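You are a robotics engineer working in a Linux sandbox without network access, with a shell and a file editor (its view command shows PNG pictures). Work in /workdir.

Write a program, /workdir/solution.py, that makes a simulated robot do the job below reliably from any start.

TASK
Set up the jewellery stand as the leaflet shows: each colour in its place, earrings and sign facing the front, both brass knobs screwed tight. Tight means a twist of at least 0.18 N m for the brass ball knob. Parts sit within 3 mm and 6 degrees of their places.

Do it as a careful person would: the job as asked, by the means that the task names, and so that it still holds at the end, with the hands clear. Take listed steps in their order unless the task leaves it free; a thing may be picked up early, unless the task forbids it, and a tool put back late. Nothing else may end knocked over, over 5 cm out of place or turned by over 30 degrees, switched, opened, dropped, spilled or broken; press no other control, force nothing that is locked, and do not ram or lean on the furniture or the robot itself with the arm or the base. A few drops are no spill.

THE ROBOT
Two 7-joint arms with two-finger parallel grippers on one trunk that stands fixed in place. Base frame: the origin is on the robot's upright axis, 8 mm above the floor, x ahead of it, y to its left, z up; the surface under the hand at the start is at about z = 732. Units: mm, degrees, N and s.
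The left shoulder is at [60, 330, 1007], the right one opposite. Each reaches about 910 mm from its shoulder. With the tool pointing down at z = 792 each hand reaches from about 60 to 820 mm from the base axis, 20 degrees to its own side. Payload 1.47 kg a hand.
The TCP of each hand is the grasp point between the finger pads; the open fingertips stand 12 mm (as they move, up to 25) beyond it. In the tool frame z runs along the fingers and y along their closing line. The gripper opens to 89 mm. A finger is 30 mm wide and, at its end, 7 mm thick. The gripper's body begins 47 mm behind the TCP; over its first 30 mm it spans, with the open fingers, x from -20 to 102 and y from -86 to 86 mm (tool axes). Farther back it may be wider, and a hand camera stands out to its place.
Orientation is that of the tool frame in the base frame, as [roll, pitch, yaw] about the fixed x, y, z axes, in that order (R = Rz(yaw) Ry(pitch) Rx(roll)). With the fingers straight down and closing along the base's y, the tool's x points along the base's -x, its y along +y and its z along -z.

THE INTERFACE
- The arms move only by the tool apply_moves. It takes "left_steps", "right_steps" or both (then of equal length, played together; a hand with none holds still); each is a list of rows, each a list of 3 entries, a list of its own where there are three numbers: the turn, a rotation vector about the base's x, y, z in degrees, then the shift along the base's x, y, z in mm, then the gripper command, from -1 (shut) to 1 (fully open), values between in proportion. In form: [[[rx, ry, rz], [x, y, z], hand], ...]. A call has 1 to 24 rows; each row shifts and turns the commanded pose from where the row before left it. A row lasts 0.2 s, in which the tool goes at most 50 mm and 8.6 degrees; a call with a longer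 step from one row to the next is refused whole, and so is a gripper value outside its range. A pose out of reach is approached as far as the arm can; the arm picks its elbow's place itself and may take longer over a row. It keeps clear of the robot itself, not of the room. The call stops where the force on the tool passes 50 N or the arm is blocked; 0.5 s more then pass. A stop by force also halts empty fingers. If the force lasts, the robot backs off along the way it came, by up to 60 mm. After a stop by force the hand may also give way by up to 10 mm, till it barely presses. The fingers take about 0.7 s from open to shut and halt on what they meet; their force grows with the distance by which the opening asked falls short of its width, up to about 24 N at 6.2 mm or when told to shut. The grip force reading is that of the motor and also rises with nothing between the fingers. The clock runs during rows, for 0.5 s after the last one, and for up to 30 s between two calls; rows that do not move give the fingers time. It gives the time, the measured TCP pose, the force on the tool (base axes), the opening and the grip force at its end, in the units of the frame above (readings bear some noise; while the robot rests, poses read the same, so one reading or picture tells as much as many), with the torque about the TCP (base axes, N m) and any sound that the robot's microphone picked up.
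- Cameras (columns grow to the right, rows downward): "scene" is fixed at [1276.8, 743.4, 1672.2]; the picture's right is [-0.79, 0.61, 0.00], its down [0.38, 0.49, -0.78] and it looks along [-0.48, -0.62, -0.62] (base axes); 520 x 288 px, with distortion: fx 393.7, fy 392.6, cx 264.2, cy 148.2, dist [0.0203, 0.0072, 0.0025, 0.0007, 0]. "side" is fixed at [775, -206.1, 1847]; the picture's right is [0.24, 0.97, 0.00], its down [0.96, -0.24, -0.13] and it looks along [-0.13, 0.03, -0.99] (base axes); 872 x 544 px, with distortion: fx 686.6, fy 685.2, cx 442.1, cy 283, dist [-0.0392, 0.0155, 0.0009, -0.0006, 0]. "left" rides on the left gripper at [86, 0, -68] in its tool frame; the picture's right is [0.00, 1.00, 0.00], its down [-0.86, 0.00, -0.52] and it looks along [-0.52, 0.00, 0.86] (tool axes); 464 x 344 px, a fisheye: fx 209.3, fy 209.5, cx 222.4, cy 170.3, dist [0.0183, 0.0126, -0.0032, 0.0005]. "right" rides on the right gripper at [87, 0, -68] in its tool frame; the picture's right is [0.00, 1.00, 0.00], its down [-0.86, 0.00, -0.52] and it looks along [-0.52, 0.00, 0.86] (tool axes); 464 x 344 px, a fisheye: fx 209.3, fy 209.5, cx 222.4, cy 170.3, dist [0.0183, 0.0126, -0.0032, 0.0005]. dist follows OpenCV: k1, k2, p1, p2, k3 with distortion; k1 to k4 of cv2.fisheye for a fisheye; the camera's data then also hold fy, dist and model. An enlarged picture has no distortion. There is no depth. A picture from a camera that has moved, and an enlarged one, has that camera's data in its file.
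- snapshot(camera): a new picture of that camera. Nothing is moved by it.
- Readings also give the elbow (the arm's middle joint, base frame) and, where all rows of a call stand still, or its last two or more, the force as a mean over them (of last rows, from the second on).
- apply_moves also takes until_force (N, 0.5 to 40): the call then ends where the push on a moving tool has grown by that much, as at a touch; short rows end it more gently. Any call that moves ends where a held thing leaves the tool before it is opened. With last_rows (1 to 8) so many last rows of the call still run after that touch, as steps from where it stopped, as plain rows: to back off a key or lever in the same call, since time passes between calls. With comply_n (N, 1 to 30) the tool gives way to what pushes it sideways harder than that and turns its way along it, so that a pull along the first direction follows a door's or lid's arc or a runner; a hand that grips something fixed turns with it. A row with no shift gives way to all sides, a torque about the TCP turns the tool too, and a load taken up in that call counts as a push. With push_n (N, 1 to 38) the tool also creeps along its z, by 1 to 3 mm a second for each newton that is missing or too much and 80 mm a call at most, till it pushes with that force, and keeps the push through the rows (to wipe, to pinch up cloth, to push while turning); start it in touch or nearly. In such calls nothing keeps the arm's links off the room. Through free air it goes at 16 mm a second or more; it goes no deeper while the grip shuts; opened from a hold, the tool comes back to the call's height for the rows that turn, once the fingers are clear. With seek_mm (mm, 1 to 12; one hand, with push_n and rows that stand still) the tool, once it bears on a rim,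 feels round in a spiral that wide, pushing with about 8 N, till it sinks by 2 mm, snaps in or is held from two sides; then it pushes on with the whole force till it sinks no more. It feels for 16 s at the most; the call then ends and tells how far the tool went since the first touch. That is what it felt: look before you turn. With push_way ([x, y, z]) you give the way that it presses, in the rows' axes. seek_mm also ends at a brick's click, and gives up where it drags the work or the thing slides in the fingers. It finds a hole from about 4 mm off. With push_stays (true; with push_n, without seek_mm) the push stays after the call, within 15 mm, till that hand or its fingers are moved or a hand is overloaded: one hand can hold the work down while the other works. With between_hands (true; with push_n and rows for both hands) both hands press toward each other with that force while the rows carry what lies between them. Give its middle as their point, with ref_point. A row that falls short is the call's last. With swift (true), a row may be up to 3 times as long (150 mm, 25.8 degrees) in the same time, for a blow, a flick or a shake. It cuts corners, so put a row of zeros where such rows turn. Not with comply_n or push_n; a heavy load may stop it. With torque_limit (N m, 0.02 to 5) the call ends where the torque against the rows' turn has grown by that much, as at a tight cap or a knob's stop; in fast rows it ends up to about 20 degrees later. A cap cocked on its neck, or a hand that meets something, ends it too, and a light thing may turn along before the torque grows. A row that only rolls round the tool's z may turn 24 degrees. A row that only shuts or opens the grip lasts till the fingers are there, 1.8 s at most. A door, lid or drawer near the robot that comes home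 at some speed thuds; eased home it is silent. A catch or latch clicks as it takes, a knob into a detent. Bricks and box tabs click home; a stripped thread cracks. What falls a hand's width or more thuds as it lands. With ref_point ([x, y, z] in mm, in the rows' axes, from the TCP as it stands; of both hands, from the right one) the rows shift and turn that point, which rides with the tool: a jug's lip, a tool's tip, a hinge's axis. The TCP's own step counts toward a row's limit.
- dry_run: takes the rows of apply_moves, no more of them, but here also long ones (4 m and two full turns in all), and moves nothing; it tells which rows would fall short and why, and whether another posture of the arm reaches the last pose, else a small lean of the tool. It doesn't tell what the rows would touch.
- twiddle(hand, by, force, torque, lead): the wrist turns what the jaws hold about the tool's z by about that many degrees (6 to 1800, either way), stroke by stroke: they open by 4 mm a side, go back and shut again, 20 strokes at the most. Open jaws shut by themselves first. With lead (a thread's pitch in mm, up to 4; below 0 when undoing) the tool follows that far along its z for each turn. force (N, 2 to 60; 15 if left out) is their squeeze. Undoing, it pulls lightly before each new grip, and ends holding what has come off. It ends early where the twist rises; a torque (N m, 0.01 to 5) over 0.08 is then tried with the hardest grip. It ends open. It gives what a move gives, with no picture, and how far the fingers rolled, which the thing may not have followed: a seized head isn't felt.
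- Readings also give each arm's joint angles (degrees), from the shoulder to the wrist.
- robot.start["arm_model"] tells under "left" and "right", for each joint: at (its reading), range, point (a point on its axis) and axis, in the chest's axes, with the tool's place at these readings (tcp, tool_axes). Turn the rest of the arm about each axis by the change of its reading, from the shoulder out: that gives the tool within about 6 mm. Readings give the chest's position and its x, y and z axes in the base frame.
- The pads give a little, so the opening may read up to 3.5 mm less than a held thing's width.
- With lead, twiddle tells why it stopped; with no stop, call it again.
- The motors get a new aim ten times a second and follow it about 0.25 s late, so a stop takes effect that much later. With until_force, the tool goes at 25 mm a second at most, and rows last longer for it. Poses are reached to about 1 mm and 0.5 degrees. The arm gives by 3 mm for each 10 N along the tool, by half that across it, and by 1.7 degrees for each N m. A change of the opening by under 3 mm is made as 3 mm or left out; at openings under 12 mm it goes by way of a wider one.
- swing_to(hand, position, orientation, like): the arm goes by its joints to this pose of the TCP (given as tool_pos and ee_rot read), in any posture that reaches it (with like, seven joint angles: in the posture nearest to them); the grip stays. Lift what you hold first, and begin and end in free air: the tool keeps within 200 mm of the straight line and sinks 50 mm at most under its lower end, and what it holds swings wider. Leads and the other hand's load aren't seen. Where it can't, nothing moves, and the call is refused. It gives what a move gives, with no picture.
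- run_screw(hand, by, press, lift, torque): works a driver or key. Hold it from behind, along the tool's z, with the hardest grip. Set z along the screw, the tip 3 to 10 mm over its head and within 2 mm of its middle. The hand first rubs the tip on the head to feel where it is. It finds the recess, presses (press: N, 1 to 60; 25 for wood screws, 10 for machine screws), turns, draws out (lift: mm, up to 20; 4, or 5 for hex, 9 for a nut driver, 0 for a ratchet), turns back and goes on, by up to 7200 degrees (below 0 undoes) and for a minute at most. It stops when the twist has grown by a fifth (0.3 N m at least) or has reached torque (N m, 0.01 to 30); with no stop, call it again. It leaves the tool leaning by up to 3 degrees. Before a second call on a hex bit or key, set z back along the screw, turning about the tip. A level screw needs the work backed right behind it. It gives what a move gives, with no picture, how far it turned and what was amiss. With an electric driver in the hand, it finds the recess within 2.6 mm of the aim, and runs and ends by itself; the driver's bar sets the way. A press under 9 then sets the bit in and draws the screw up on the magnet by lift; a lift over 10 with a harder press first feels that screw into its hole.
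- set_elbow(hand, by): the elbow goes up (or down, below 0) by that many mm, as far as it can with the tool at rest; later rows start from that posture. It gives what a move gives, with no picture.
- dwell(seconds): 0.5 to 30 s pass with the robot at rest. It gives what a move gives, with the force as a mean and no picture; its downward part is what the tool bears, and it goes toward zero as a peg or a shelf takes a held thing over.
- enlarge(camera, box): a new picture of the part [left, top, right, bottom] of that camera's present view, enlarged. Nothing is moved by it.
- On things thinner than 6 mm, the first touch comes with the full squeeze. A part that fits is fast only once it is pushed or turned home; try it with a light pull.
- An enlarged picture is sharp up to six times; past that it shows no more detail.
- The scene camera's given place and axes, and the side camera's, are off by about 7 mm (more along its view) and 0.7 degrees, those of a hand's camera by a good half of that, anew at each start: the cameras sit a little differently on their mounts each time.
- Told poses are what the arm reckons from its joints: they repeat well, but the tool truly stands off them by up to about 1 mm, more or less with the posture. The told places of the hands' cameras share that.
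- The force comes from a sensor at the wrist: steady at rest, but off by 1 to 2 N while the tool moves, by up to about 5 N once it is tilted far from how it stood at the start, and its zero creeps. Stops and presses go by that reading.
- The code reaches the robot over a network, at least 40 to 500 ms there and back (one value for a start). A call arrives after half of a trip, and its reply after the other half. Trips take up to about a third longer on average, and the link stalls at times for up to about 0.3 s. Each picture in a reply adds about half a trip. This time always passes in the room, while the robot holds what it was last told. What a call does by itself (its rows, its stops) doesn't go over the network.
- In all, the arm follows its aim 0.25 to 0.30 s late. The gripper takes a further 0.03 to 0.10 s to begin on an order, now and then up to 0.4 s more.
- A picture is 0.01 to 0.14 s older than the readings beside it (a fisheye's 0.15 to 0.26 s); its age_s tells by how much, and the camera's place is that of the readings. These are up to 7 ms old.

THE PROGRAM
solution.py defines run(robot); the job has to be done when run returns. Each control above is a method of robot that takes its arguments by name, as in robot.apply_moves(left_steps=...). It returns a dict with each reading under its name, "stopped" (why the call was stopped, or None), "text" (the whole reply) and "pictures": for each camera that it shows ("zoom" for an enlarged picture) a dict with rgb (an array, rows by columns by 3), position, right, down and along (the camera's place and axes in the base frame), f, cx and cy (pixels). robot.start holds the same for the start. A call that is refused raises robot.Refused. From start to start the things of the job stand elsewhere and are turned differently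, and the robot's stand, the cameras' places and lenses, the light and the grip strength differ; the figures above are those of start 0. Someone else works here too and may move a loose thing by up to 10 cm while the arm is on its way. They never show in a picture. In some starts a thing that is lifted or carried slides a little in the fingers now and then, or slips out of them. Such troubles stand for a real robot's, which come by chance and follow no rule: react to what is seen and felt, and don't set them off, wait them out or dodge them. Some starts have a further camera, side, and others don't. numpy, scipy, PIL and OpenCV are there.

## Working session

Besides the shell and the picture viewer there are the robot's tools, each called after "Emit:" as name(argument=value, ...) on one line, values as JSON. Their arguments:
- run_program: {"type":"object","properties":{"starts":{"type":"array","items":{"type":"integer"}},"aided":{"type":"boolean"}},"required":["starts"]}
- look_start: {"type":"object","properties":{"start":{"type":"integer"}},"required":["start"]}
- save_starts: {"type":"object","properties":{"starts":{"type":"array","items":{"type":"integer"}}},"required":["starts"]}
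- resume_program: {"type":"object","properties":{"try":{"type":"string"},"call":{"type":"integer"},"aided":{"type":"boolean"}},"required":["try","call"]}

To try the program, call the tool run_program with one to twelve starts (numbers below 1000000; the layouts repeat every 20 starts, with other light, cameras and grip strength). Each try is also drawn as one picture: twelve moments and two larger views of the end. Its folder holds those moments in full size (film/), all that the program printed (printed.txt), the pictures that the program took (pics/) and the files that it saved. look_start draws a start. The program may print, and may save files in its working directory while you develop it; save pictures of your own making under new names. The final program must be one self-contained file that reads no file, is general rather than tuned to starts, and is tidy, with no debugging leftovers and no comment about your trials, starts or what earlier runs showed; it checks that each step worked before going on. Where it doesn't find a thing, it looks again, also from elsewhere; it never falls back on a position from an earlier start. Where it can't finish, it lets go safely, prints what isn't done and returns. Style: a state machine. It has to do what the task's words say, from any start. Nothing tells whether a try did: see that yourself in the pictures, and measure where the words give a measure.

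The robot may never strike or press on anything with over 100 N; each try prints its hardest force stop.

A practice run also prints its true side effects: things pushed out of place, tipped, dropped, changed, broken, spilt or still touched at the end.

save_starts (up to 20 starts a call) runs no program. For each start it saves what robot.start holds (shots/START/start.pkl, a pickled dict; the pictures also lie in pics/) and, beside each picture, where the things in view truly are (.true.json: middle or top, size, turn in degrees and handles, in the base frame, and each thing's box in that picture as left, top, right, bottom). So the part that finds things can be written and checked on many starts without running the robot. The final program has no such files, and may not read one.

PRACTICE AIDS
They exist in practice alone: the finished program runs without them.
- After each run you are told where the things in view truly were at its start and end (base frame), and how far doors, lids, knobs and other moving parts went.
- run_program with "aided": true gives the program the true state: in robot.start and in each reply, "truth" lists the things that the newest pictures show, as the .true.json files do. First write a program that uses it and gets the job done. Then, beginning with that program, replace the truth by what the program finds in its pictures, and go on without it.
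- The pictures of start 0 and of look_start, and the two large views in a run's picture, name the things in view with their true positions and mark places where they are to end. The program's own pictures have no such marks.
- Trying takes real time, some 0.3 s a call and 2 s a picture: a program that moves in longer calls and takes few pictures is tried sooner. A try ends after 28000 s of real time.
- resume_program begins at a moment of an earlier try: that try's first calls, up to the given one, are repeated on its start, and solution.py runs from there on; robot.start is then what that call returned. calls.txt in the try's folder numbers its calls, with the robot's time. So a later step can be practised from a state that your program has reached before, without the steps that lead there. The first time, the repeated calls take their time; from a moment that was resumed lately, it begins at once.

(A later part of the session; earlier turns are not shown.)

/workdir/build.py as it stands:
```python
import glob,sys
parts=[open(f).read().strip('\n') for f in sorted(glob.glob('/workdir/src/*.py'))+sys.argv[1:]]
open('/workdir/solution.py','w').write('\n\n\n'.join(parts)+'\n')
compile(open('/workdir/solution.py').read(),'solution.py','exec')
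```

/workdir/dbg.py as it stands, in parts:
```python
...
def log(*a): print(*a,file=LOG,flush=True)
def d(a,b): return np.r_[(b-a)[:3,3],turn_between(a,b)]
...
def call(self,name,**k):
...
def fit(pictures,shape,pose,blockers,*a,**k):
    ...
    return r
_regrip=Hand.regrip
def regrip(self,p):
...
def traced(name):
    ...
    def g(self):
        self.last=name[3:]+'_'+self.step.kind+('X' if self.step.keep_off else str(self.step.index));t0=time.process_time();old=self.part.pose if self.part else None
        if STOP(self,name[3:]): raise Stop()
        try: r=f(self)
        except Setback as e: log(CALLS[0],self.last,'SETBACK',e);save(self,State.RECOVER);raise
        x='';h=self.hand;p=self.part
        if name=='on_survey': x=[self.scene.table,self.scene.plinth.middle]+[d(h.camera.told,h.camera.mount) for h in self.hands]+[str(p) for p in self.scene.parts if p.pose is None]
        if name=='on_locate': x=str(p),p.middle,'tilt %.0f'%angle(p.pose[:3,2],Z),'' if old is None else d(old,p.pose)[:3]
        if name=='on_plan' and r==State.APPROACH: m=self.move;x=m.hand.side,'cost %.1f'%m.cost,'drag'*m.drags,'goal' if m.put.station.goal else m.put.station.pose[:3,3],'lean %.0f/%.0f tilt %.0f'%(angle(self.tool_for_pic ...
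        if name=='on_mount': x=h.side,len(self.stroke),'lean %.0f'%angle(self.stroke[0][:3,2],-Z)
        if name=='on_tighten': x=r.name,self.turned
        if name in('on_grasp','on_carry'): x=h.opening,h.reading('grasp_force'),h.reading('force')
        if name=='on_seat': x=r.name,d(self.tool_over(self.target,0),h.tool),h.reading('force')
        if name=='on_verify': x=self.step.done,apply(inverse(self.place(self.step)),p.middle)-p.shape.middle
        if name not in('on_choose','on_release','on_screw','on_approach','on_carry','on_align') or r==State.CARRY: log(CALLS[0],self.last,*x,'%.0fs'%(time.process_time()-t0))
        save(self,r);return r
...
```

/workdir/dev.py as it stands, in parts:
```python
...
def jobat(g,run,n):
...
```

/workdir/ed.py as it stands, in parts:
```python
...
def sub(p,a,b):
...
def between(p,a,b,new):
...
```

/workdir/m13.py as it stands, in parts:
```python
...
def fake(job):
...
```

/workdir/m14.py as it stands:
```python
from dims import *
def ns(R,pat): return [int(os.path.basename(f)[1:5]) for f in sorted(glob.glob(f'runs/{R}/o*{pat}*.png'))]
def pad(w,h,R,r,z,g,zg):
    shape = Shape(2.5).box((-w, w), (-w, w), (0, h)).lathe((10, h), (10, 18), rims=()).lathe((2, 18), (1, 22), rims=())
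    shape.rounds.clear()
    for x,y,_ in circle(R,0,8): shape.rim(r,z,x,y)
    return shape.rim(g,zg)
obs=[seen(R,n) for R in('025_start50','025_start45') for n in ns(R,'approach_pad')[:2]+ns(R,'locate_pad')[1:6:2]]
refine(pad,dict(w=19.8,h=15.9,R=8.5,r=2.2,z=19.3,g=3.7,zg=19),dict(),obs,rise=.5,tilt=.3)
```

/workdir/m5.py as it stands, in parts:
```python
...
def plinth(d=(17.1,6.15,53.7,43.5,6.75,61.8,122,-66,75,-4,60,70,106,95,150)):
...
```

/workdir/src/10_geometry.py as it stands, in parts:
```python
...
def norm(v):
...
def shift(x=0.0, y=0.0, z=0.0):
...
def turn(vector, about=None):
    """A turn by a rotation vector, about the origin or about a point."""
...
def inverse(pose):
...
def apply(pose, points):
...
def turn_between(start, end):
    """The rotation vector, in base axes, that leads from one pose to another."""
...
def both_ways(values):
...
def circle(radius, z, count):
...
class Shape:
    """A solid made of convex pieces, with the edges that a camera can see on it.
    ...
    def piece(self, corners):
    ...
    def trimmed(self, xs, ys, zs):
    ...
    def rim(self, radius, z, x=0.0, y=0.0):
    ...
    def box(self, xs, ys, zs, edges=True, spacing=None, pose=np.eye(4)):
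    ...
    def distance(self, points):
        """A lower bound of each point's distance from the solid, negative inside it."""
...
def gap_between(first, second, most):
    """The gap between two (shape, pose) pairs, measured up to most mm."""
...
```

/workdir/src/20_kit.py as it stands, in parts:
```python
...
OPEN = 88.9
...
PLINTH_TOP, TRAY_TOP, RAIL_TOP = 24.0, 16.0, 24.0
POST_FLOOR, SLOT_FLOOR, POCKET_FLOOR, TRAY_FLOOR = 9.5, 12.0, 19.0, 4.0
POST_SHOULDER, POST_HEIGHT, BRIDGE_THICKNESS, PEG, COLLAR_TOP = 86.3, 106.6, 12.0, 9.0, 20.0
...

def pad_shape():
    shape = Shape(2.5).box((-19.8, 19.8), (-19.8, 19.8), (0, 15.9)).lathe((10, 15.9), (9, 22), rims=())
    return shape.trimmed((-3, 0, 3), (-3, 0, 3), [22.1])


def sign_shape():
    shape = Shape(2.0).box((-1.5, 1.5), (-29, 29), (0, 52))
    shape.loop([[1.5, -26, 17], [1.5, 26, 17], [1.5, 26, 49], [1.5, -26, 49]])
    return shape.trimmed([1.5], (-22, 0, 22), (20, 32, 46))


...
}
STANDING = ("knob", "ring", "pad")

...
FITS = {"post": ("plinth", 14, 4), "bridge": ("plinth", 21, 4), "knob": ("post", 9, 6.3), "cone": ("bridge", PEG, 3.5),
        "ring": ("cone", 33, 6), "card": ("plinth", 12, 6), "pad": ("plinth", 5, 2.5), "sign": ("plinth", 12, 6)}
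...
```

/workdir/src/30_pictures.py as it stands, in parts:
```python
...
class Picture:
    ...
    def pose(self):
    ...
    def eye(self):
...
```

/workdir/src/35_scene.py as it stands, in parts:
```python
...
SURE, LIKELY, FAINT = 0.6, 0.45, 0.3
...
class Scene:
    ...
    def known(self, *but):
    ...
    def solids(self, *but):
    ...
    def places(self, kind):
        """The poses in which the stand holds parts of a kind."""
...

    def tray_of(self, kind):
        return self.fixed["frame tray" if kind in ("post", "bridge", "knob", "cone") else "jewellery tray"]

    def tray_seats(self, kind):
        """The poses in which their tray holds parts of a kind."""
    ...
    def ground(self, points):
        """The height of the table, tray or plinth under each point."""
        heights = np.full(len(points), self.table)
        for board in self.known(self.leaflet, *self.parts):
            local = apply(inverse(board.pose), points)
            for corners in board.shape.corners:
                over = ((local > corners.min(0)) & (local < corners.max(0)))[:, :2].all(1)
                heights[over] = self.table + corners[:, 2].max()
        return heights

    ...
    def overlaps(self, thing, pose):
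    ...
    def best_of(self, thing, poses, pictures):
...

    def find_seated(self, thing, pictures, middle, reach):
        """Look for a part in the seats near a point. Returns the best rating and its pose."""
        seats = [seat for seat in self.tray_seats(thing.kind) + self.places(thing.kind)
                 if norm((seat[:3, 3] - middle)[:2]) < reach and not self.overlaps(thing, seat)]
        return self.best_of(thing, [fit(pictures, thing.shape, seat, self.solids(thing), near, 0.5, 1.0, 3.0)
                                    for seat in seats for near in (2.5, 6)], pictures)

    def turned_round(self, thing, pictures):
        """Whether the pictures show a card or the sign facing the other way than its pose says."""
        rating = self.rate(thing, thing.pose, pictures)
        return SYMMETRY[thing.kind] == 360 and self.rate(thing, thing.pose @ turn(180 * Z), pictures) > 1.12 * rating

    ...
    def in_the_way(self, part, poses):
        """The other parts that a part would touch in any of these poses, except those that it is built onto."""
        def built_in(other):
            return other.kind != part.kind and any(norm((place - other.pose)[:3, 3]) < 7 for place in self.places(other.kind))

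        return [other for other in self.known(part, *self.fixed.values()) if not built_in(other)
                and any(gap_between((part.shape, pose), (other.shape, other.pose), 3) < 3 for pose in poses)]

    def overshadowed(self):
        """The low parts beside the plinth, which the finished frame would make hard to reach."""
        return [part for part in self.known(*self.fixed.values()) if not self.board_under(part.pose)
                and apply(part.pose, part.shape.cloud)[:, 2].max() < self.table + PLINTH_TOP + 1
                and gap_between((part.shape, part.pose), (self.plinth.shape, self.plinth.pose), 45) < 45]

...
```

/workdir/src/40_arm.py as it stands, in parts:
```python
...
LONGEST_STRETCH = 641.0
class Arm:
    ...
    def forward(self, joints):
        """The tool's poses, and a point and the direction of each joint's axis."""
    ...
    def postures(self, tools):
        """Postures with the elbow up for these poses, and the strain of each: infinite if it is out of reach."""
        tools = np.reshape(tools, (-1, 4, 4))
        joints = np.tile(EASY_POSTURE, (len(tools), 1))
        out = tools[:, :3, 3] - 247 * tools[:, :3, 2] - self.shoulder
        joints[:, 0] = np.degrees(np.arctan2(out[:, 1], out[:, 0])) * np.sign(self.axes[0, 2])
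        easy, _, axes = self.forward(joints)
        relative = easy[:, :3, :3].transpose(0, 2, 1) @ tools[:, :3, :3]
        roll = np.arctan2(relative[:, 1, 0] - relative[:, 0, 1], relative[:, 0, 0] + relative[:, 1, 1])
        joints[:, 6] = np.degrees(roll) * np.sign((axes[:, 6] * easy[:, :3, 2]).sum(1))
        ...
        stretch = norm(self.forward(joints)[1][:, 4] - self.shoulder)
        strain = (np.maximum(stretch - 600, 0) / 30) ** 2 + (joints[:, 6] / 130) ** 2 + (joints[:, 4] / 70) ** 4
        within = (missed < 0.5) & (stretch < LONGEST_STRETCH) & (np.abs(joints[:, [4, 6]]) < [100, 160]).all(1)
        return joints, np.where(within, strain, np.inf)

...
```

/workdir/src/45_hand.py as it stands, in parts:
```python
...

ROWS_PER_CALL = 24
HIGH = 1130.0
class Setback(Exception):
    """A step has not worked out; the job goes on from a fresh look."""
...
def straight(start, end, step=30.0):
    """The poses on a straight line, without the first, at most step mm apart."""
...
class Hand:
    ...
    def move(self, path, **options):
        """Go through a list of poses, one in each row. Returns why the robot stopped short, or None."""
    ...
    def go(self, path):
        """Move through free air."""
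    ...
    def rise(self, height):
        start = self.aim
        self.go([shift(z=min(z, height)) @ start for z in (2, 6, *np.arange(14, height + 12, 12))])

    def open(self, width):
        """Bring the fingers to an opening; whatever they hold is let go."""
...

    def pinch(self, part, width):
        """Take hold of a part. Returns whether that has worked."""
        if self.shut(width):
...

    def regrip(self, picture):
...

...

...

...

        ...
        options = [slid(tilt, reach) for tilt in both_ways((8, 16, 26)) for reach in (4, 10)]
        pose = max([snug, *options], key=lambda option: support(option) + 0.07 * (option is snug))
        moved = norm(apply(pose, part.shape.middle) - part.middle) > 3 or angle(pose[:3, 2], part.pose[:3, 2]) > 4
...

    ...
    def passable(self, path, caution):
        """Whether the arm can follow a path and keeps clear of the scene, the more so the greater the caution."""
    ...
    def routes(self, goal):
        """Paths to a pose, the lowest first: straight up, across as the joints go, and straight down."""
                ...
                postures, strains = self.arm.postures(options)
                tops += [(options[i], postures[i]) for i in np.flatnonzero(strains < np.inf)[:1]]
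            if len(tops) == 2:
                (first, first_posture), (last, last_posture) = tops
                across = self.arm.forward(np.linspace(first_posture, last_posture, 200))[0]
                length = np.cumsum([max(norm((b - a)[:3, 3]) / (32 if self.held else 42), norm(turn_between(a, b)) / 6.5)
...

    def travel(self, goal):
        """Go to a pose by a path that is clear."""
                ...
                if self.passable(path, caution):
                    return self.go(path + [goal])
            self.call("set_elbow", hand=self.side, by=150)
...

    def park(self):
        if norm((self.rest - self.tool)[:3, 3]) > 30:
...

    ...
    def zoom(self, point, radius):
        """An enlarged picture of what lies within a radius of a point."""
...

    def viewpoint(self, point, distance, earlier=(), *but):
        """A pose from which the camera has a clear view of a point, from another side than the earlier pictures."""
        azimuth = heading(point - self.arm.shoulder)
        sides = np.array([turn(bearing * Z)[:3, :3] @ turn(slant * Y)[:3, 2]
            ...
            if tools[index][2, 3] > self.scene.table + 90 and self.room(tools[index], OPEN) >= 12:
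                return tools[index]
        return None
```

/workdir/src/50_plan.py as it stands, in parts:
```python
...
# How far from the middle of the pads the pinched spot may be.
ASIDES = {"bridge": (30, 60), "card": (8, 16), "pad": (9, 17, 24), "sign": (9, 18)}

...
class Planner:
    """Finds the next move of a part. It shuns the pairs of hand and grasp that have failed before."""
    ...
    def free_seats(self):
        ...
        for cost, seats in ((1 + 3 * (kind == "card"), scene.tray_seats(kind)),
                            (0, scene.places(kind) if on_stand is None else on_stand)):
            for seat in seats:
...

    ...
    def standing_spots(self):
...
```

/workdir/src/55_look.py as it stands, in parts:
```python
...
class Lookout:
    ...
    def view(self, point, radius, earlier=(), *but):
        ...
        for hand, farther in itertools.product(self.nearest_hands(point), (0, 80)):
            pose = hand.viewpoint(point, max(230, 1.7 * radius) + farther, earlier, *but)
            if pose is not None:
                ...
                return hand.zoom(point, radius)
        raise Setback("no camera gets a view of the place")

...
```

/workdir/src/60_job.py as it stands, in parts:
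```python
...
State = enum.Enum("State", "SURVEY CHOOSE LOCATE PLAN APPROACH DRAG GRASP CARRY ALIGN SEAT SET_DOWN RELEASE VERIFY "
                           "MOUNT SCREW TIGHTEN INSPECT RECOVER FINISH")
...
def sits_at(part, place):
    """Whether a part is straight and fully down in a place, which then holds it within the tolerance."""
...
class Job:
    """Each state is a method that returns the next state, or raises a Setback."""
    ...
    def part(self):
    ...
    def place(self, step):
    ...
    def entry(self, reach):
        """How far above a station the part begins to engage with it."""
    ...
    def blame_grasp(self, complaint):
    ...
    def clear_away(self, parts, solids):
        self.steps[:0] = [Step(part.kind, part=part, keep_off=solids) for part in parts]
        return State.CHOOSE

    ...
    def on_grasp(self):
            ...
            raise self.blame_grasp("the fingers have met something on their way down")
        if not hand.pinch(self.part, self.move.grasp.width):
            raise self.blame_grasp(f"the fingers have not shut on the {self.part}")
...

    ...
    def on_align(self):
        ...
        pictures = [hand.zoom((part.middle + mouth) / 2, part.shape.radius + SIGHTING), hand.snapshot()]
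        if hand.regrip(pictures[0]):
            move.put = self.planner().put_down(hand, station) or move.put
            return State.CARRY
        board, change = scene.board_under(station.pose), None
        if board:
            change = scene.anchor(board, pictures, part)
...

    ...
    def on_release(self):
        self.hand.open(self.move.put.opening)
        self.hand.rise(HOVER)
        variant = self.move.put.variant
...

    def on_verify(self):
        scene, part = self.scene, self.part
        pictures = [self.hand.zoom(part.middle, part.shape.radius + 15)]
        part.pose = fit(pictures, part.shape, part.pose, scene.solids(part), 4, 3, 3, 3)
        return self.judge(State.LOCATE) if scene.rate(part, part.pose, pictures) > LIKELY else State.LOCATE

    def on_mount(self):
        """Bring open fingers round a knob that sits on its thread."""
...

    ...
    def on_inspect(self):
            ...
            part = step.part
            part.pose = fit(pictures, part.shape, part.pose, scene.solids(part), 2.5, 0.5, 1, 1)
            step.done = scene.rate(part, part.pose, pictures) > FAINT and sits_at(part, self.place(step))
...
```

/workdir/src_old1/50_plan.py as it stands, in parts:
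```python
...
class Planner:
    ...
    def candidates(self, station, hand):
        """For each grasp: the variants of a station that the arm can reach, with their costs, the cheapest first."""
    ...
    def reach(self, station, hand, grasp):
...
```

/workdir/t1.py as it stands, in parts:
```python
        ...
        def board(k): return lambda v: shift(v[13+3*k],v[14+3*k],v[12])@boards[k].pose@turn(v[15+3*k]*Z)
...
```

View /workdir/v/a.png

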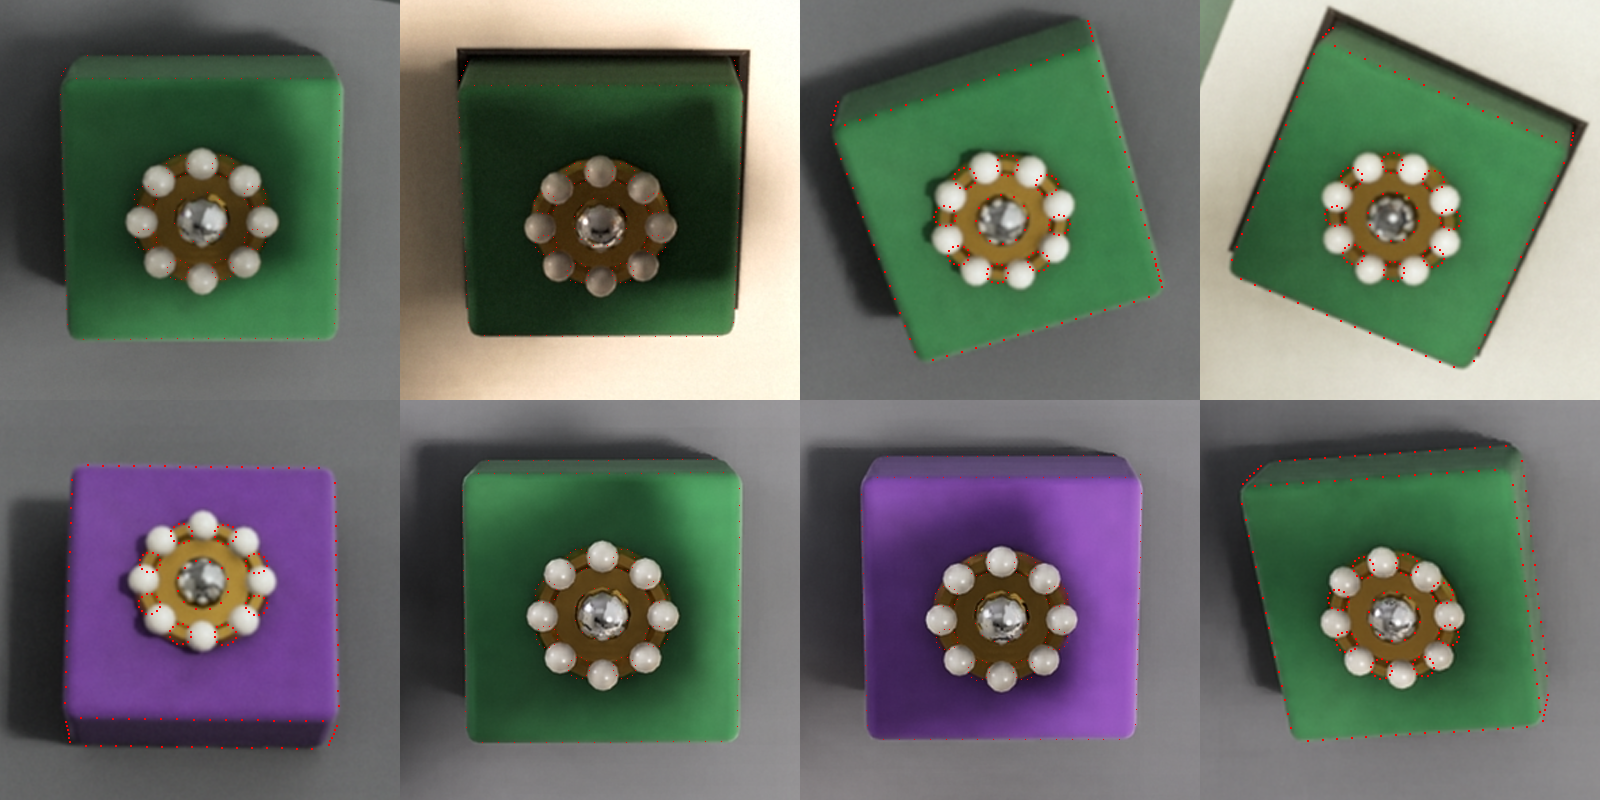

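```bash
cd /workdir && sed -i 's/circle(R,0,8)/circle(R,0,4)/' m14.py && export OMP_NUM_THREADS=1 OPENBLAS_NUM_THREADS=1; python3 m14.py; cat ed.py; cat t3.py; cat > m15.py <<'E'
from m13 import *
job,P=jobat(globals(),'025_start26',119);fake(job);sc=job.scene;p=[p for p in sc.parts if p.colour=='teal'][0]
pl=Planner(sc,job.hands,p);print(p.pose,len(pl.standing_spots()))
for h in job.hands: print(len(pl.candidates(pl.source,h,None)),sum(pl.reach(pl.source,h,g) is not None for g in pl.candidates(pl.source,h,None)))
print([gap_between((p.shape,s.pose),(sc.plinth.shape,sc.plinth.pose),65) for s in pl.standing_spots()][:20])
E
python3 m15.py; sed -n 195,217p src/10_geometry.py
```

```text
{'w': 19.88, 'h': 15.82, 'R': 8.57, 'r': 2.19, 'z': 19.7, 'g': 3.79, 'zg': 18.76}
[-0.18 -0.06 -0.38  0.37 -0.17 -0.06] 0.85
[ 0.24 -0.03  0.38  0.02 -0.02 -0.02] 0.80
[-0.51  0.13 -0.79  0.26 -0.15  0.26] 0.80
[-0.03  0.29 -0.66 -0.11 -0.03  0.03] 0.88
[-0.09  0.15  1.38 -0.14  0.17  0.03] 0.83
[-0.02 -0.01 -0.1   0.33 -0.12 -0.05] 0.92
[ 0.01  0.13 -0.04 -0.1  -0.08  0.14] 0.91
[-0.91  0.56 -0.34 -0.11 -0.21  0.12] 0.84
[-0.47 -0.36  0.16 -0.12 -0.   -0.06] 0.86
[-0.18 -0.41  0.47 -0.08  0.   -0.04] 0.85
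import glob
def path(p): return glob.glob(f'/workdir/src/{p}_*.py')[0] if isinstance(p,int) else p
def sub(p,a,b):
    p=path(p);s=open(p).read();assert a in s,(p,a);open(p,'w').write(s.replace(a,b))
def between(p,a,b,new):
    p=path(p);s=open(p).read();i=s.index(a);j=s.index(b,i+1) if b else len(s);open(p,'w').write(s[:i]+new+s[j:])
from t2 import *
class R:
    Refused=KeyError
def world(f):
    sc,get,T=setup(f)
    c=f.replace('.pkl','.parts')
    if not os.path.exists(c):
        P={k:get('areazoom',h)+get('areazoom2',h) for k,h in(('frame tray','right'),('jewellery tray','left'))}
        for t in sorted(sc.parts,key=lambda t:(t.kind=='cone',-t.shape.radius)):
            s,t.pose=sc.find(t,P[tray_of(t.kind)],sc.fixed[tray_of(t.kind)].middle,230)
            if t.colour=='teal': s,t.pose=sc.find(t,get('teal')+get('teal2'),t.middle,25)
        pickle.dump([t.pose for t in sc.parts],open(c,'wb'))
    for t,W in zip(sc.parts,pickle.load(open(c,'rb'))): t.pose=sc.tidied(t,W)
    r=R();r.start=pickle.load(open(f,'rb'))[-1]['start'];link=Link(r)
    hands=[Hand(link,sc,h) for h in('left','right')]
    return sc,hands
if __name__=='__main__':
  fs=sorted(glob.glob('data/??.pkl'))[int(sys.argv[1])::2] if int(sys.argv[1])<2 else [f'data/{a}.pkl' for a in sys.argv[1:]]
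  for f in fs:
    sc,hands=world(f);o=f[5:7];t0=time.time();done=[]
    for kind in PLACES:
        tray=sc.fixed[tray_of(kind)].middle;todo=sorted(enumerate(sc.places(kind)),key=lambda e:-norm(e[1][:3,3]-tray));fails=[]
        while todo:
            i,place=todo.pop(0)
            c=[t for t in sc.parts if t.kind==kind and t not in done and (kind not in LEAFLET_COLOURS or t.colour==LEAFLET_COLOURS[kind][i])]
            t=min(c,key=lambda t:(fails.count(t),angle(t.pose[:3,2],Z)));o+=' '+kind[:2]
            for n in range(8):
                t1=time.time();way=way_into(kind,place);bl=sc.in_the_way(t,way);cr=None;m=t
                if not bl:
                    P=Planner(sc,hands,t);cr=P.first_carry(place) or (P.drag(place) if t in fails or not todo else None)
                    if cr and cr.drags: way=way_along(t.pose,cr.put.station.pose);bl=sc.in_the_way(t,way)
                if bl: m=bl[0];cr=Planner(sc,hands,m).carry_aside([(t.shape,p) for p in way]);o+='{%s}'%m.kind[:2]
                if time.time()-t1>8: o+='(%.0fs)'%(time.time()-t1)
                if cr is None: o+='XXXX';break
                o+='D%.0f/%.0f'%(norm(d(m.pose,cr.put.station.pose)[:2]),d(m.pose,cr.put.station.pose)[5]) if cr.drags else '%s%.0f'%(cr.hand.side[0].upper(),cr.cost)
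                m.pose=cr.put.station.pose
                if cr.put.station.goal: break
            if cr is None and t not in fails and todo: fails.append(t);todo.append((i,place));continue
            t.pose=place;done.append(t)
    print(o,'%.0fs'%(time.time()-t0),flush=True)
[[  0.99  -0.17  -0.   667.05]
 [  0.17   0.99   0.    81.26]
 [ -0.    -0.     1.   760.22]
 [  0.     0.     0.     1.  ]] 82
65 0
60 0
[65, 65, 65, 65, 65, 65, 65, 65, 65, 65, 65, 65, 65, 65, 65, 65, np.float64(53.57381275770098), 65, 65, 65]
        if not len(points):
            return np.zeros(0, bool)
        normals, offsets = self.all_planes[:, :3], self.all_planes[:, 3] - grown
        here = points @ normals.T + offsets
        fall = here - (normals @ eye + offsets)
        fall[np.abs(fall) < 1e-9] = 1e-9
        crossing = here / fall
        enters = np.maximum.reduceat(np.where(fall > 0, crossing, 0), self.first_plane, axis=1)
        leaves = np.minimum.reduceat(np.where(fall < 0, crossing, 1), self.first_plane, axis=1)
        return (np.maximum(enters, 0) < np.minimum(leaves, 1)).any(1)


def gap_between(first, second, most):
    """The gap between two (shape, pose) pairs, measured up to most mm."""
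    if norm(apply(first[1], first[0].middle) - apply(second[1], second[0].middle)) \
            > first[0].radius + second[0].radius + most:
        return most
    for (shape, pose), (other, other_pose) in ((first, second), (second, first)):
        points = apply(inverse(other_pose) @ pose, shape.skin)
        points = points[(np.abs(points - other.middle) < other.half_size + most).all(1)]
        if len(points):
            most = min(most, other.distance(points).min())
    return most
```

```bash
cd /workdir && python3 - <<'E'
from ed import *
sub(20,"9.5, 12.0, 19.0, 4.0","9.5, 12.0, 18.0, 4.0")
between(20,"def pad_shape","def sign_shape",'''def pad_shape():
    shape = Shape(2.0).box((-19.85, 19.85), (-19.85, 19.85), (0, 15.85)).rim(3.8, 18.8)
    shape.piece(np.vstack([circle(10.5, 15.85, 8), circle(9, 18, 8)]))
    shape.piece(np.vstack([circle(2, 18, 6), circle(1, 22, 6)]))
    for x, y, z in circle(8.55, 19.7, 4):
        shape.rim(2.2, z, x, y)
    return shape.trimmed((-5, 0, 5), (-5, 5), [18.1])


''')
sub(20,'STANDING = ("knob", "ring", "pad")','STANDING, SLOTTED = ("knob", "ring", "pad"), ("card", "sign")\nSLOT_PLAY = 5.5  # The angle by which a card or the sign can lean in its slot.')
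sub(35,"heights[over] = self.table + corners[:, 2].max()","heights[over] = board.pose[2, 3] + corners[:, 2].max()")
between(35,"    def find_seated","    def turned_round",'''    def find_in(self, thing, pictures, seat):
        """Look for a part in a seat, in which it has some play. Returns the best rating and its pose."""
        guesses = [seat @ turn(lean * Y, 5 * Z) for lean in both_ways([SLOT_PLAY] * (thing.kind in SLOTTED))]
        guesses += [shift(z=5) @ seat] * (thing.kind == "knob")
        return self.best_of(thing, [fit(pictures, thing.shape, guess, self.solids(thing), near, 0.7, 1.5, 3.0)
                                    for guess in guesses for near in (1.6, 4)], pictures)

    def find_seated(self, thing, pictures, middle, reach):
        """Look for a part in the seats near a point. Returns the best rating and its pose."""
        return max((self.find_in(thing, pictures, seat) for seat in self.tray_seats(thing.kind) + self.places(thing.kind)
                    if norm((seat[:3, 3] - middle)[:2]) < reach and not self.overlaps(thing, seat)),
                   key=lambda entry: entry[0], default=(0.0, None))

''')
sub(35,'''    def tray_of(self''','''    def is_built_in(self, part):
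        return part.pose is not None and any(norm((place - part.pose)[:3, 3]) < 7 for place in self.places(part.kind))

    def borne(self, kind, place):
        """Whether the part that bears a place on the stand is there already."""
        return FITS[kind][0] == "plinth" or any(
            part.kind == FITS[kind][0] and self.is_built_in(part)
            and part.shape.distance(apply(inverse(part.pose), place[None, :3, 3]))[0] < 7 for part in self.parts)

    def tray_of(self''')
between(35,"        def built_in(other):","    def overshadowed",'''        return [other for other in self.known(part, *self.fixed.values())
                if (other.kind == part.kind or not self.is_built_in(other))
                and any(gap_between((part.shape, pose), (other.shape, other.pose), 3) < 3 for pose in poses)]

''')
between(40,"        strain = (np.maximum","        return joints, np.where",'''        strain = ((np.maximum(stretch - 600, 0) / 30) ** 2 + (joints[:, 6] / 130) ** 2 + (joints[:, 4] / 70) ** 4
                  + (np.maximum(30 - joints[:, 5], 0) / 15) ** 2)
        within = ((missed < 0.5) & (stretch < LONGEST_STRETCH) & (joints[:, 5] > 8)
                  & (np.abs(joints[:, [4, 6]]) < [100, 160]).all(1))
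''')
between(45,"                tops += [(options[i]","    def travel",'''                index = np.argmax(strains < np.inf)
                tops.append((options[index], postures[index]))
            (first, first_posture), (last, last_posture) = tops
            across = self.arm.forward(np.linspace(first_posture, last_posture, 200))[0]
            length = np.cumsum([max(norm((b - a)[:3, 3]) / (32 if self.held else 42), norm(turn_between(a, b)) / 6.5)
                                for a, b in zip(across, across[1:])])
            steps = np.flatnonzero(np.diff(np.floor(length), prepend=0))
            yield straight(start, across[0]) + list(across[steps]) + [across[-1]] + straight(across[-1], goal)

''')
between(45,"                index = np.argmax(strains","            across = self","                tops.append(postures[np.argmax(strains < np.inf)])\n")
sub(45,"np.linspace(first_posture, last_posture, 200)","np.linspace(*tops, 200)")
sub(45,"return self.go(path + [goal])","return self.go(path + [goal] * SETTLING_ROWS)")
sub(45,"ROWS_PER_CALL = 24","ROWS_PER_CALL, SETTLING_ROWS = 24, 3")
sub(45,"np.arange(14, height + 12, 12))])","np.arange(14, height + 12 * SETTLING_ROWS, 12))])")
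sub(45,"+ 0.07 * (option is snug)","+ 0.12 * (option is snug)")
sub(45,'''    def pinch(self''','''    def steady(self):
        """Keep the fingers so close round a thin part that it comes to rest on its edge between them."""
        self.open(self.width + 1.4)
        self.go([self.aim] * 4)

    def pinch(self''')
between(45,"    def viewpoint","        azimuth =",'''    def viewpoints(self, point, distance, earlier=(), *but):
        """Poses from which the camera sees a point from another side than the earlier pictures, the best first."""
''')
sub(45,'''                return tools[index]
        return None''','''                yield tools[index]''')
between(45,"    def travel","    def park",'''    def try_travel(self, goal):
        """Go to a pose if there is a clear path to it. Returns whether there was one."""
        if goal is not self.rest:
            self.other.park()
        for _ in range(2):
            for caution, path in itertools.product((1.0, 0.3), self.routes(goal)):
                if self.passable(path, caution):
                    self.go(path + [goal] * SETTLING_ROWS)
                    return True
            self.call("set_elbow", hand=self.side, by=150)
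        return False

    def travel(self, goal):
        if not self.try_travel(goal):
            raise Setback(f"the {self.side} arm finds no clear way")

''')
between(55,"            pose = hand.viewpoint(","        raise Setback(\"no camera",'''            if any(map(hand.try_travel, itertools.islice(
                    hand.viewpoints(point, max(230, 1.7 * radius) + farther, earlier, *but), 0, 30, 10))):
                hand.open(OPEN)
                return hand.zoom(point, radius)
''')
sub(50,'"bridge": (30, 60)','"bridge": (8, 16)')
sub(50,"scene.places(kind) if on_stand is None else on_stand)):","[p for p in scene.places(kind) if scene.borne(kind, p)] if on_stand is None else on_stand)):")
sub(60,'''        if not hand.pinch(self.part''','''        self.part.pose = self.part.pose @ self.move.pick.variant
        if not hand.pinch(self.part''')
sub(60,'''        if hand.regrip(pictures[0]):
''','''        if hand.regrip(pictures[0]):
            self.misses += 1
            if self.misses > 3:
                raise self.blame_grasp(f"the {part} keeps sliding in the fingers")
''')
sub(60,'''        self.hand.open(self.move.put.opening)
''','''        if self.part.kind in SLOTTED:
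            self.hand.steady()
        self.hand.open(self.move.put.opening)
''')
between(60,"        pictures = [self.hand.zoom(part.middle, part.shape.radius + 15)]\n        part.pose = fit(pictures, part.shape, part.pose, scene.solids(part), 4","    def on_mount",'''        score, pose = scene.find_in(part, [self.hand.zoom(part.middle, part.shape.radius + 15)], part.pose)
        if score < LIKELY:
            return State.LOCATE
        part.pose = pose
        return self.judge(State.LOCATE)

''')
between(60,"            part.pose = fit(pictures, part.shape, part.pose, scene.solids(part), 2.5, 0.5","        return State.CHOOSE",'''            score, pose = scene.find_in(part, pictures, self.place(step))
            step.done = score > FAINT and sits_at(part, self.place(step))
''')
sub('dbg.py',"x=self.step.done,apply(inverse(self.place(self.step)),p.middle)-p.shape.middle","x=self.step.done,apply(inverse(self.place(self.step)),p.middle)-p.shape.middle,turn_between(np.eye(4),inverse(self.place(self.step))@p.pose)")
sub('dbg.py',"_regrip=Hand.regrip","""_find_in=Scene.find_in
def find_in(self,t,pics,seat):
    s,p=_find_in(self,t,pics,seat)
    if sys._getframe(1).f_code.co_name.startswith('on_'): log('   fit find_in',t,'%.2f'%s,None if p is None else d(seat,p))
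    return s,p
Scene.find_in=find_in
ONLY=None
_survey=Job.on_survey
def on_survey(self):
    r=_survey(self)
    if ONLY: self.steps=[s for s in self.steps if s.kind in ONLY]
    return r
Job.on_survey=on_survey
_regrip=Hand.regrip""")
sub('t3.py',"tray=sc.fixed[tray_of(kind)].middle","tray=sc.tray_of(kind).middle")
E
cat > x.py <<'E'
ONLY=('card','pad','sign')
_judge=Job.judge
def judge(self,o):
    r=_judge(self,o)
    if self.step.done and self.step.kind in SLOTTED and self.step.attempts<2: self.step.done=False;return State.PLAN
    return r
Job.judge=judge
E
python3 build.py dbg.py x.py; export OMP_NUM_THREADS=1 OPENBLAS_NUM_THREADS=1; (python3 t3.py 0 > o0.txt 2>&1 &) ; (python3 t3.py 1 > o1.txt 2>&1 &); sleep 60; cat o0.txt o1.txt
```

```text
20 poR0 poR0 brR1 knR0 knR0 coR0 coR0 coR1R8R0 riL1 riL0 riL3 caL5 caR2 caL2 paL0R2 paL0R2 paL3 siL3 23s
21 poR1 poR0 br{kn}R1{kn}R1D66/0R2 knR2 knR0 coR1 coR4 coR12R0 riL1 riL0 ri(14s)L9L0 caL3 caL2 caL2 paL1R7 paL4 paL1 siL2 37s
```

Emit:
run_program(starts=[42,47,51,56])

```text
start 42: the program ran to its end; ended at 1138 s after 519 calls; force stops 0; side effects: none; picture: runs/026_start42/film.png
truly, at the start (base frame, mm): cream display plinth middle [734.0, -105.0, 756.0], turned 88.0 degrees; square brass post middle [639.0, -594.0, 802.0], turned 76.0 degrees; square brass post middle [653.0, -535.0, 802.0], turned 76.0 degrees; walnut bridge middle [791.0, -512.0, 774.0], turned 76.0 degrees; grey ring cone middle [591.0, -394.0, 754.0], turned -139.0 degrees; wide gold ring middle [719.0, 178.0, 764.0], turned 88.0 degrees; pink earring card middle [662.0, 317.0, 781.0], turned 88.0 degrees; green brooch pad middle [795.0, 223.0, 771.0], turned 88.0 degrees; grey ring cone middle [583.0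, -494.0, 770.0], turned 179.0 degrees; wide red ring middle [707.0, 219.0, 764.0], turned 91.0 degrees; blue earring card middle [654.0, 141.0, 781.0], turned 88.0 degrees; purple brooch pad middle [798.0, 308.0, 771.0], turned 88.0 degrees; grey ring cone middle [651.0, -296.0, 770.0], turned 12.0 degrees; wide teal ring middle [698.0, 115.0, 764.0], turned 131.0 degrees; yellow earring card middle [658.0, 229.0, 781.0], turned 88.0 degrees; orange brooch pad middle [791.0, 138.0, 771.0], turned 88.0 degrees
truly, at the end (base frame, mm): cream display plinth middle [734.0, -105.0, 756.0], turned 87.0 degrees; square brass post middle [639.0, -594.0, 802.0], turned 76.0 degrees; square brass post middle [653.0, -535.0, 802.0], turned 76.0 degrees; walnut bridge middle [791.0, -512.0, 774.0], turned 76.0 degrees; grey ring cone middle [591.0, -394.0, 754.0], turned -139.0 degrees; wide gold ring middle [719.0, 177.0, 764.0], turned 88.0 degrees; pink earring card middle [733.0, -180.0, 787.0], turned 87.0 degrees; green brooch pad middle [789.0, -217.0, 773.0], turned 177.0 degrees; grey ring cone middle [583.0, -494.0, 770.0], turned 179.0 degrees; wide red ring middle [707.0, 218.0, 764.0], turned 91.0 degrees; blue earring card middle [734.0, -104.0, 787.0], turned 88.0 degrees; purple brooch pad middle [792.0, -147.0, 773.0], turned 178.0 degrees; grey ring cone middle [651.0, -296.0, 770.0], turned 12.0 degrees; wide teal ring middle [698.0, 114.0, 764.0], turned 131.0 degrees; yellow earring card middle [737.0, -30.0, 787.0], turned 87.0 degrees; orange brooch pad middle [795.0, -77.0, 773.0], turned 177.0 degrees
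card 3: the yellow card does not go into its place
card 3: the yellow card does not go into its place
The stand is set up.
real 1282 s, cpu 135 s

start 47: the program ran to its end; ended at 680 s after 351 calls; force stops 0; side effects: none; picture: runs/026_start47/film.png
truly, at the start (base frame, mm): cream display plinth middle [687.0, -4.0, 752.0], turned 87.0 degrees; square brass post middle [641.0, -459.0, 799.0], turned 91.0 degrees; square brass post middle [640.0, -399.0, 799.0], turned 91.0 degrees; walnut bridge middle [768.0, -342.0, 770.0], turned 91.0 degrees; grey ring cone middle [639.0, -339.0, 774.0], turned 91.0 degrees; wide gold ring middle [681.0, 284.0, 760.0], turned 91.0 degrees; pink earring card middle [616.0, 419.0, 777.0], turned 91.0 degrees; green brooch pad middle [755.0, 333.0, 768.0], turned 91.0 degrees; grey ring cone middle [589.0, -395.0, 767.0], turned 95.0 degrees; wide red ring middle [680.0, 336.0, 760.0], turned 91.0 degrees; blue earring card middle [619.0, 243.0, 777.0], turned 91.0 degrees; purple brooch pad middle [753.0, 418.0, 768.0], turned 91.0 degrees; grey ring cone middle [685.0, -549.0, 750.0], turned -125.0 degrees; wide teal ring middle [667.0, 231.0, 760.0], turned -17.0 degrees; yellow earring card middle [618.0, 331.0, 777.0], turned 91.0 degrees; orange brooch pad middle [756.0, 248.0, 768.0], turned 91.0 degrees
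truly, at the end (base frame, mm): cream display plinth middle [687.0, -4.0, 752.0], turned 87.0 degrees; square brass post middle [641.0, -459.0, 799.0], turned 91.0 degrees; square brass post middle [640.0, -399.0, 799.0], turned 91.0 degrees; walnut bridge middle [768.0, -342.0, 770.0], turned 91.0 degrees; grey ring cone middle [639.0, -339.0, 774.0], turned 91.0 degrees; wide gold ring middle [681.0, 284.0, 760.0], turned 91.0 degrees; pink earring card middle [685.0, -79.0, 783.0], turned 87.0 degrees; green brooch pad middle [742.0, -117.0, 770.0], turned -2.0 degrees; grey ring cone middle [589.0, -395.0, 767.0], turned 95.0 degrees; wide red ring middle [680.0, 336.0, 760.0], turned 91.0 degrees; blue earring card middle [686.0, -4.0, 783.0], turned 88.0 degrees; purple brooch pad middle [745.0, -47.0, 770.0], turned 87.0 degrees; grey ring cone middle [685.0, -549.0, 750.0], turned -125.0 degrees; wide teal ring middle [667.0, 231.0, 760.0], turned -17.0 degrees; yellow earring card middle [690.0, 71.0, 783.0], turned 87.0 degrees; orange brooch pad middle [748.0, 23.0, 770.0], turned 87.0 degrees
card 1: the pink card has slipped out of the fingers
The stand is set up.
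real 789 s, cpu 92 s

start 51: the program ran to its end; ended at 1798 s after 860 calls; force stops 0; side effects: none; picture: runs/026_start51/film.png
truly, at the start (base frame, mm): cream display plinth middle [641.0, -117.0, 756.0], turned -106.0 degrees; square brass post middle [488.0, -549.0, 803.0], turned 67.0 degrees; square brass post middle [512.0, -494.0, 803.0], turned 67.0 degrees; walnut bridge middle [652.0, -495.0, 774.0], turned 67.0 degrees; grey ring cone middle [431.0, -443.0, 754.0], turned 55.0 degrees; wide gold ring middle [740.0, 142.0, 764.0], turned 75.0 degrees; pink earring card middle [714.0, 290.0, 781.0], turned 75.0 degrees; green brooch pad middle [819.0, 186.0, 772.0], turned 48.0 degrees; grey ring cone middle [414.0, -500.0, 754.0], turned 9.0 degrees; wide red ring middle [754.0, 193.0, 764.0], turned 75.0 degrees; blue earring card middle [669.0, 120.0, 781.0], turned 75.0 degrees; purple brooch pad middle [846.0, 252.0, 772.0], turned 75.0 degrees; grey ring cone middle [515.0, -282.0, 754.0], turned -133.0 degrees; wide teal ring middle [727.0, 92.0, 764.0], turned 75.0 degrees; yellow earring card middle [692.0, 205.0, 781.0], turned 75.0 degrees; orange brooch pad middle [802.0, 88.0, 772.0], turned 75.0 degrees
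truly, at the end (base frame, mm): cream display plinth middle [641.0, -117.0, 756.0], turned -106.0 degrees; square brass post middle [488.0, -549.0, 803.0], turned 67.0 degrees; square brass post middle [512.0, -494.0, 803.0], turned 67.0 degrees; walnut bridge middle [652.0, -495.0, 774.0], turned 67.0 degrees; grey ring cone middle [431.0, -443.0, 754.0], turned 55.0 degrees; wide gold ring middle [731.0, 149.0, 764.0], turned 73.0 degrees; pink earring card middle [663.0, -45.0, 787.0], turned -106.0 degrees; green brooch pad middle [615.0, 6.0, 774.0], turned -16.0 degrees; grey ring cone middle [414.0, -500.0, 754.0], turned 9.0 degrees; wide red ring middle [746.0, 198.0, 764.0], turned 73.0 degrees; blue earring card middle [639.0, -116.0, 787.0], turned -106.0 degrees; purple brooch pad middle [595.0, -62.0, 774.0], turned 164.0 degrees; grey ring cone middle [515.0, -282.0, 754.0], turned -133.0 degrees; wide teal ring middle [716.0, 99.0, 764.0], turned 73.0 degrees; yellow earring card middle [620.0, -189.0, 787.0], turned -106.0 degrees; orange brooch pad middle [575.0, -128.0, 774.0], turned -16.0 degrees
card 3: the yellow card does not go into its place
card 3: the yellow card does not go into its place
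card 3: the yellow card does not go into its place
card 3: the yellow card does not go into its place
card 3: the yellow card does not go into its place
card 3: no grip takes the yellow card to its place for now
card 1: the pink card has slipped out of the fingers
card 1: the pink card has slipped out of the fingers
card 3: no grip takes the yellow card to its place for now
card 3: no grip takes the yellow card to its place for now
sign 1: the black sign does not go into its place
sign 1: the black sign does not go into its place
sign 1: the black sign does not go into its place
sign 1: the black sign keeps sliding in the fingers
card 1: the plinth is no longer where it was
card 1: the plinth is no longer where it was
sign 1: the black sign is no longer where it was
sign 1: the black sign is no longer where it was
sign 1: no grip takes the black sign to its place for now
sign 1: the black sign is no longer where it was
sign 1: too many attempts
Not done: sign 1
real 2270 s, cpu 397 s

start 56: the program ran to its end; ended at 885 s after 469 calls; force stops 0; side effects: none; picture: runs/026_start56/film.png
truly, at the start (base frame, mm): cream display plinth middle [677.0, 51.0, 744.0], turned 88.0 degrees; square brass post middle [603.0, -408.0, 790.0], turned 91.0 degrees; square brass post middle [603.0, -348.0, 790.0], turned 91.0 degrees; walnut bridge middle [731.0, -292.0, 762.0], turned 91.0 degrees; grey ring cone middle [524.0, -408.0, 758.0], turned 157.0 degrees; wide gold ring middle [660.0, 334.0, 752.0], turned 88.0 degrees; pink earring card middle [602.0, 472.0, 769.0], turned 88.0 degrees; green brooch pad middle [742.0, 390.0, 759.0], turned 110.0 degrees; grey ring cone middle [529.0, -335.0, 758.0], turned 103.0 degrees; wide red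 ring middle [662.0, 386.0, 752.0], turned 88.0 degrees; blue earring card middle [596.0, 296.0, 769.0], turned 88.0 degrees; purple brooch pad middle [739.0, 464.0, 759.0], turned 88.0 degrees; grey ring cone middle [585.0, -113.0, 751.0], turned -19.0 degrees; wide teal ring middle [658.0, 282.0, 752.0], turned 88.0 degrees; yellow earring card middle [599.0, 384.0, 769.0], turned 88.0 degrees; orange brooch pad middle [732.0, 294.0, 759.0], turned 88.0 degrees
truly, at the end (base frame, mm): cream display plinth middle [677.0, 51.0, 744.0], turned 88.0 degrees; square brass post middle [603.0, -408.0, 790.0], turned 91.0 degrees; square brass post middle [603.0, -348.0, 790.0], turned 91.0 degrees; walnut bridge middle [731.0, -292.0, 762.0], turned 91.0 degrees; grey ring cone middle [524.0, -408.0, 758.0], turned 157.0 degrees; wide gold ring middle [693.0, 292.0, 752.0], turned 86.0 degrees; pink earring card middle [676.0, -24.0, 774.0], turned 88.0 degrees; green brooch pad middle [733.0, -62.0, 761.0], turned 177.0 degrees; grey ring cone middle [529.0, -335.0, 758.0], turned 103.0 degrees; wide red ring middle [695.0, 340.0, 752.0], turned 87.0 degrees; blue earring card middle [677.0, 50.0, 775.0], turned 88.0 degrees; purple brooch pad middle [735.0, 8.0, 761.0], turned 88.0 degrees; grey ring cone middle [585.0, -113.0, 751.0], turned -19.0 degrees; wide teal ring middle [690.0, 238.0, 752.0], turned 87.0 degrees; yellow earring card middle [682.0, 126.0, 774.0], turned 88.0 degrees; orange brooch pad middle [738.0, 78.0, 761.0], turned 88.0 degrees
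sign 1: the black sign does not go into its place
sign 1: the black sign does not go into its place
sign 1: the black sign does not go into its place
sign 1: the black sign keeps sliding in the fingers
sign 1: the black sign does not go into its place
sign 1: the black sign keeps sliding in the fingers
The stand is set up.
real 1190 s, cpu 115 s
```

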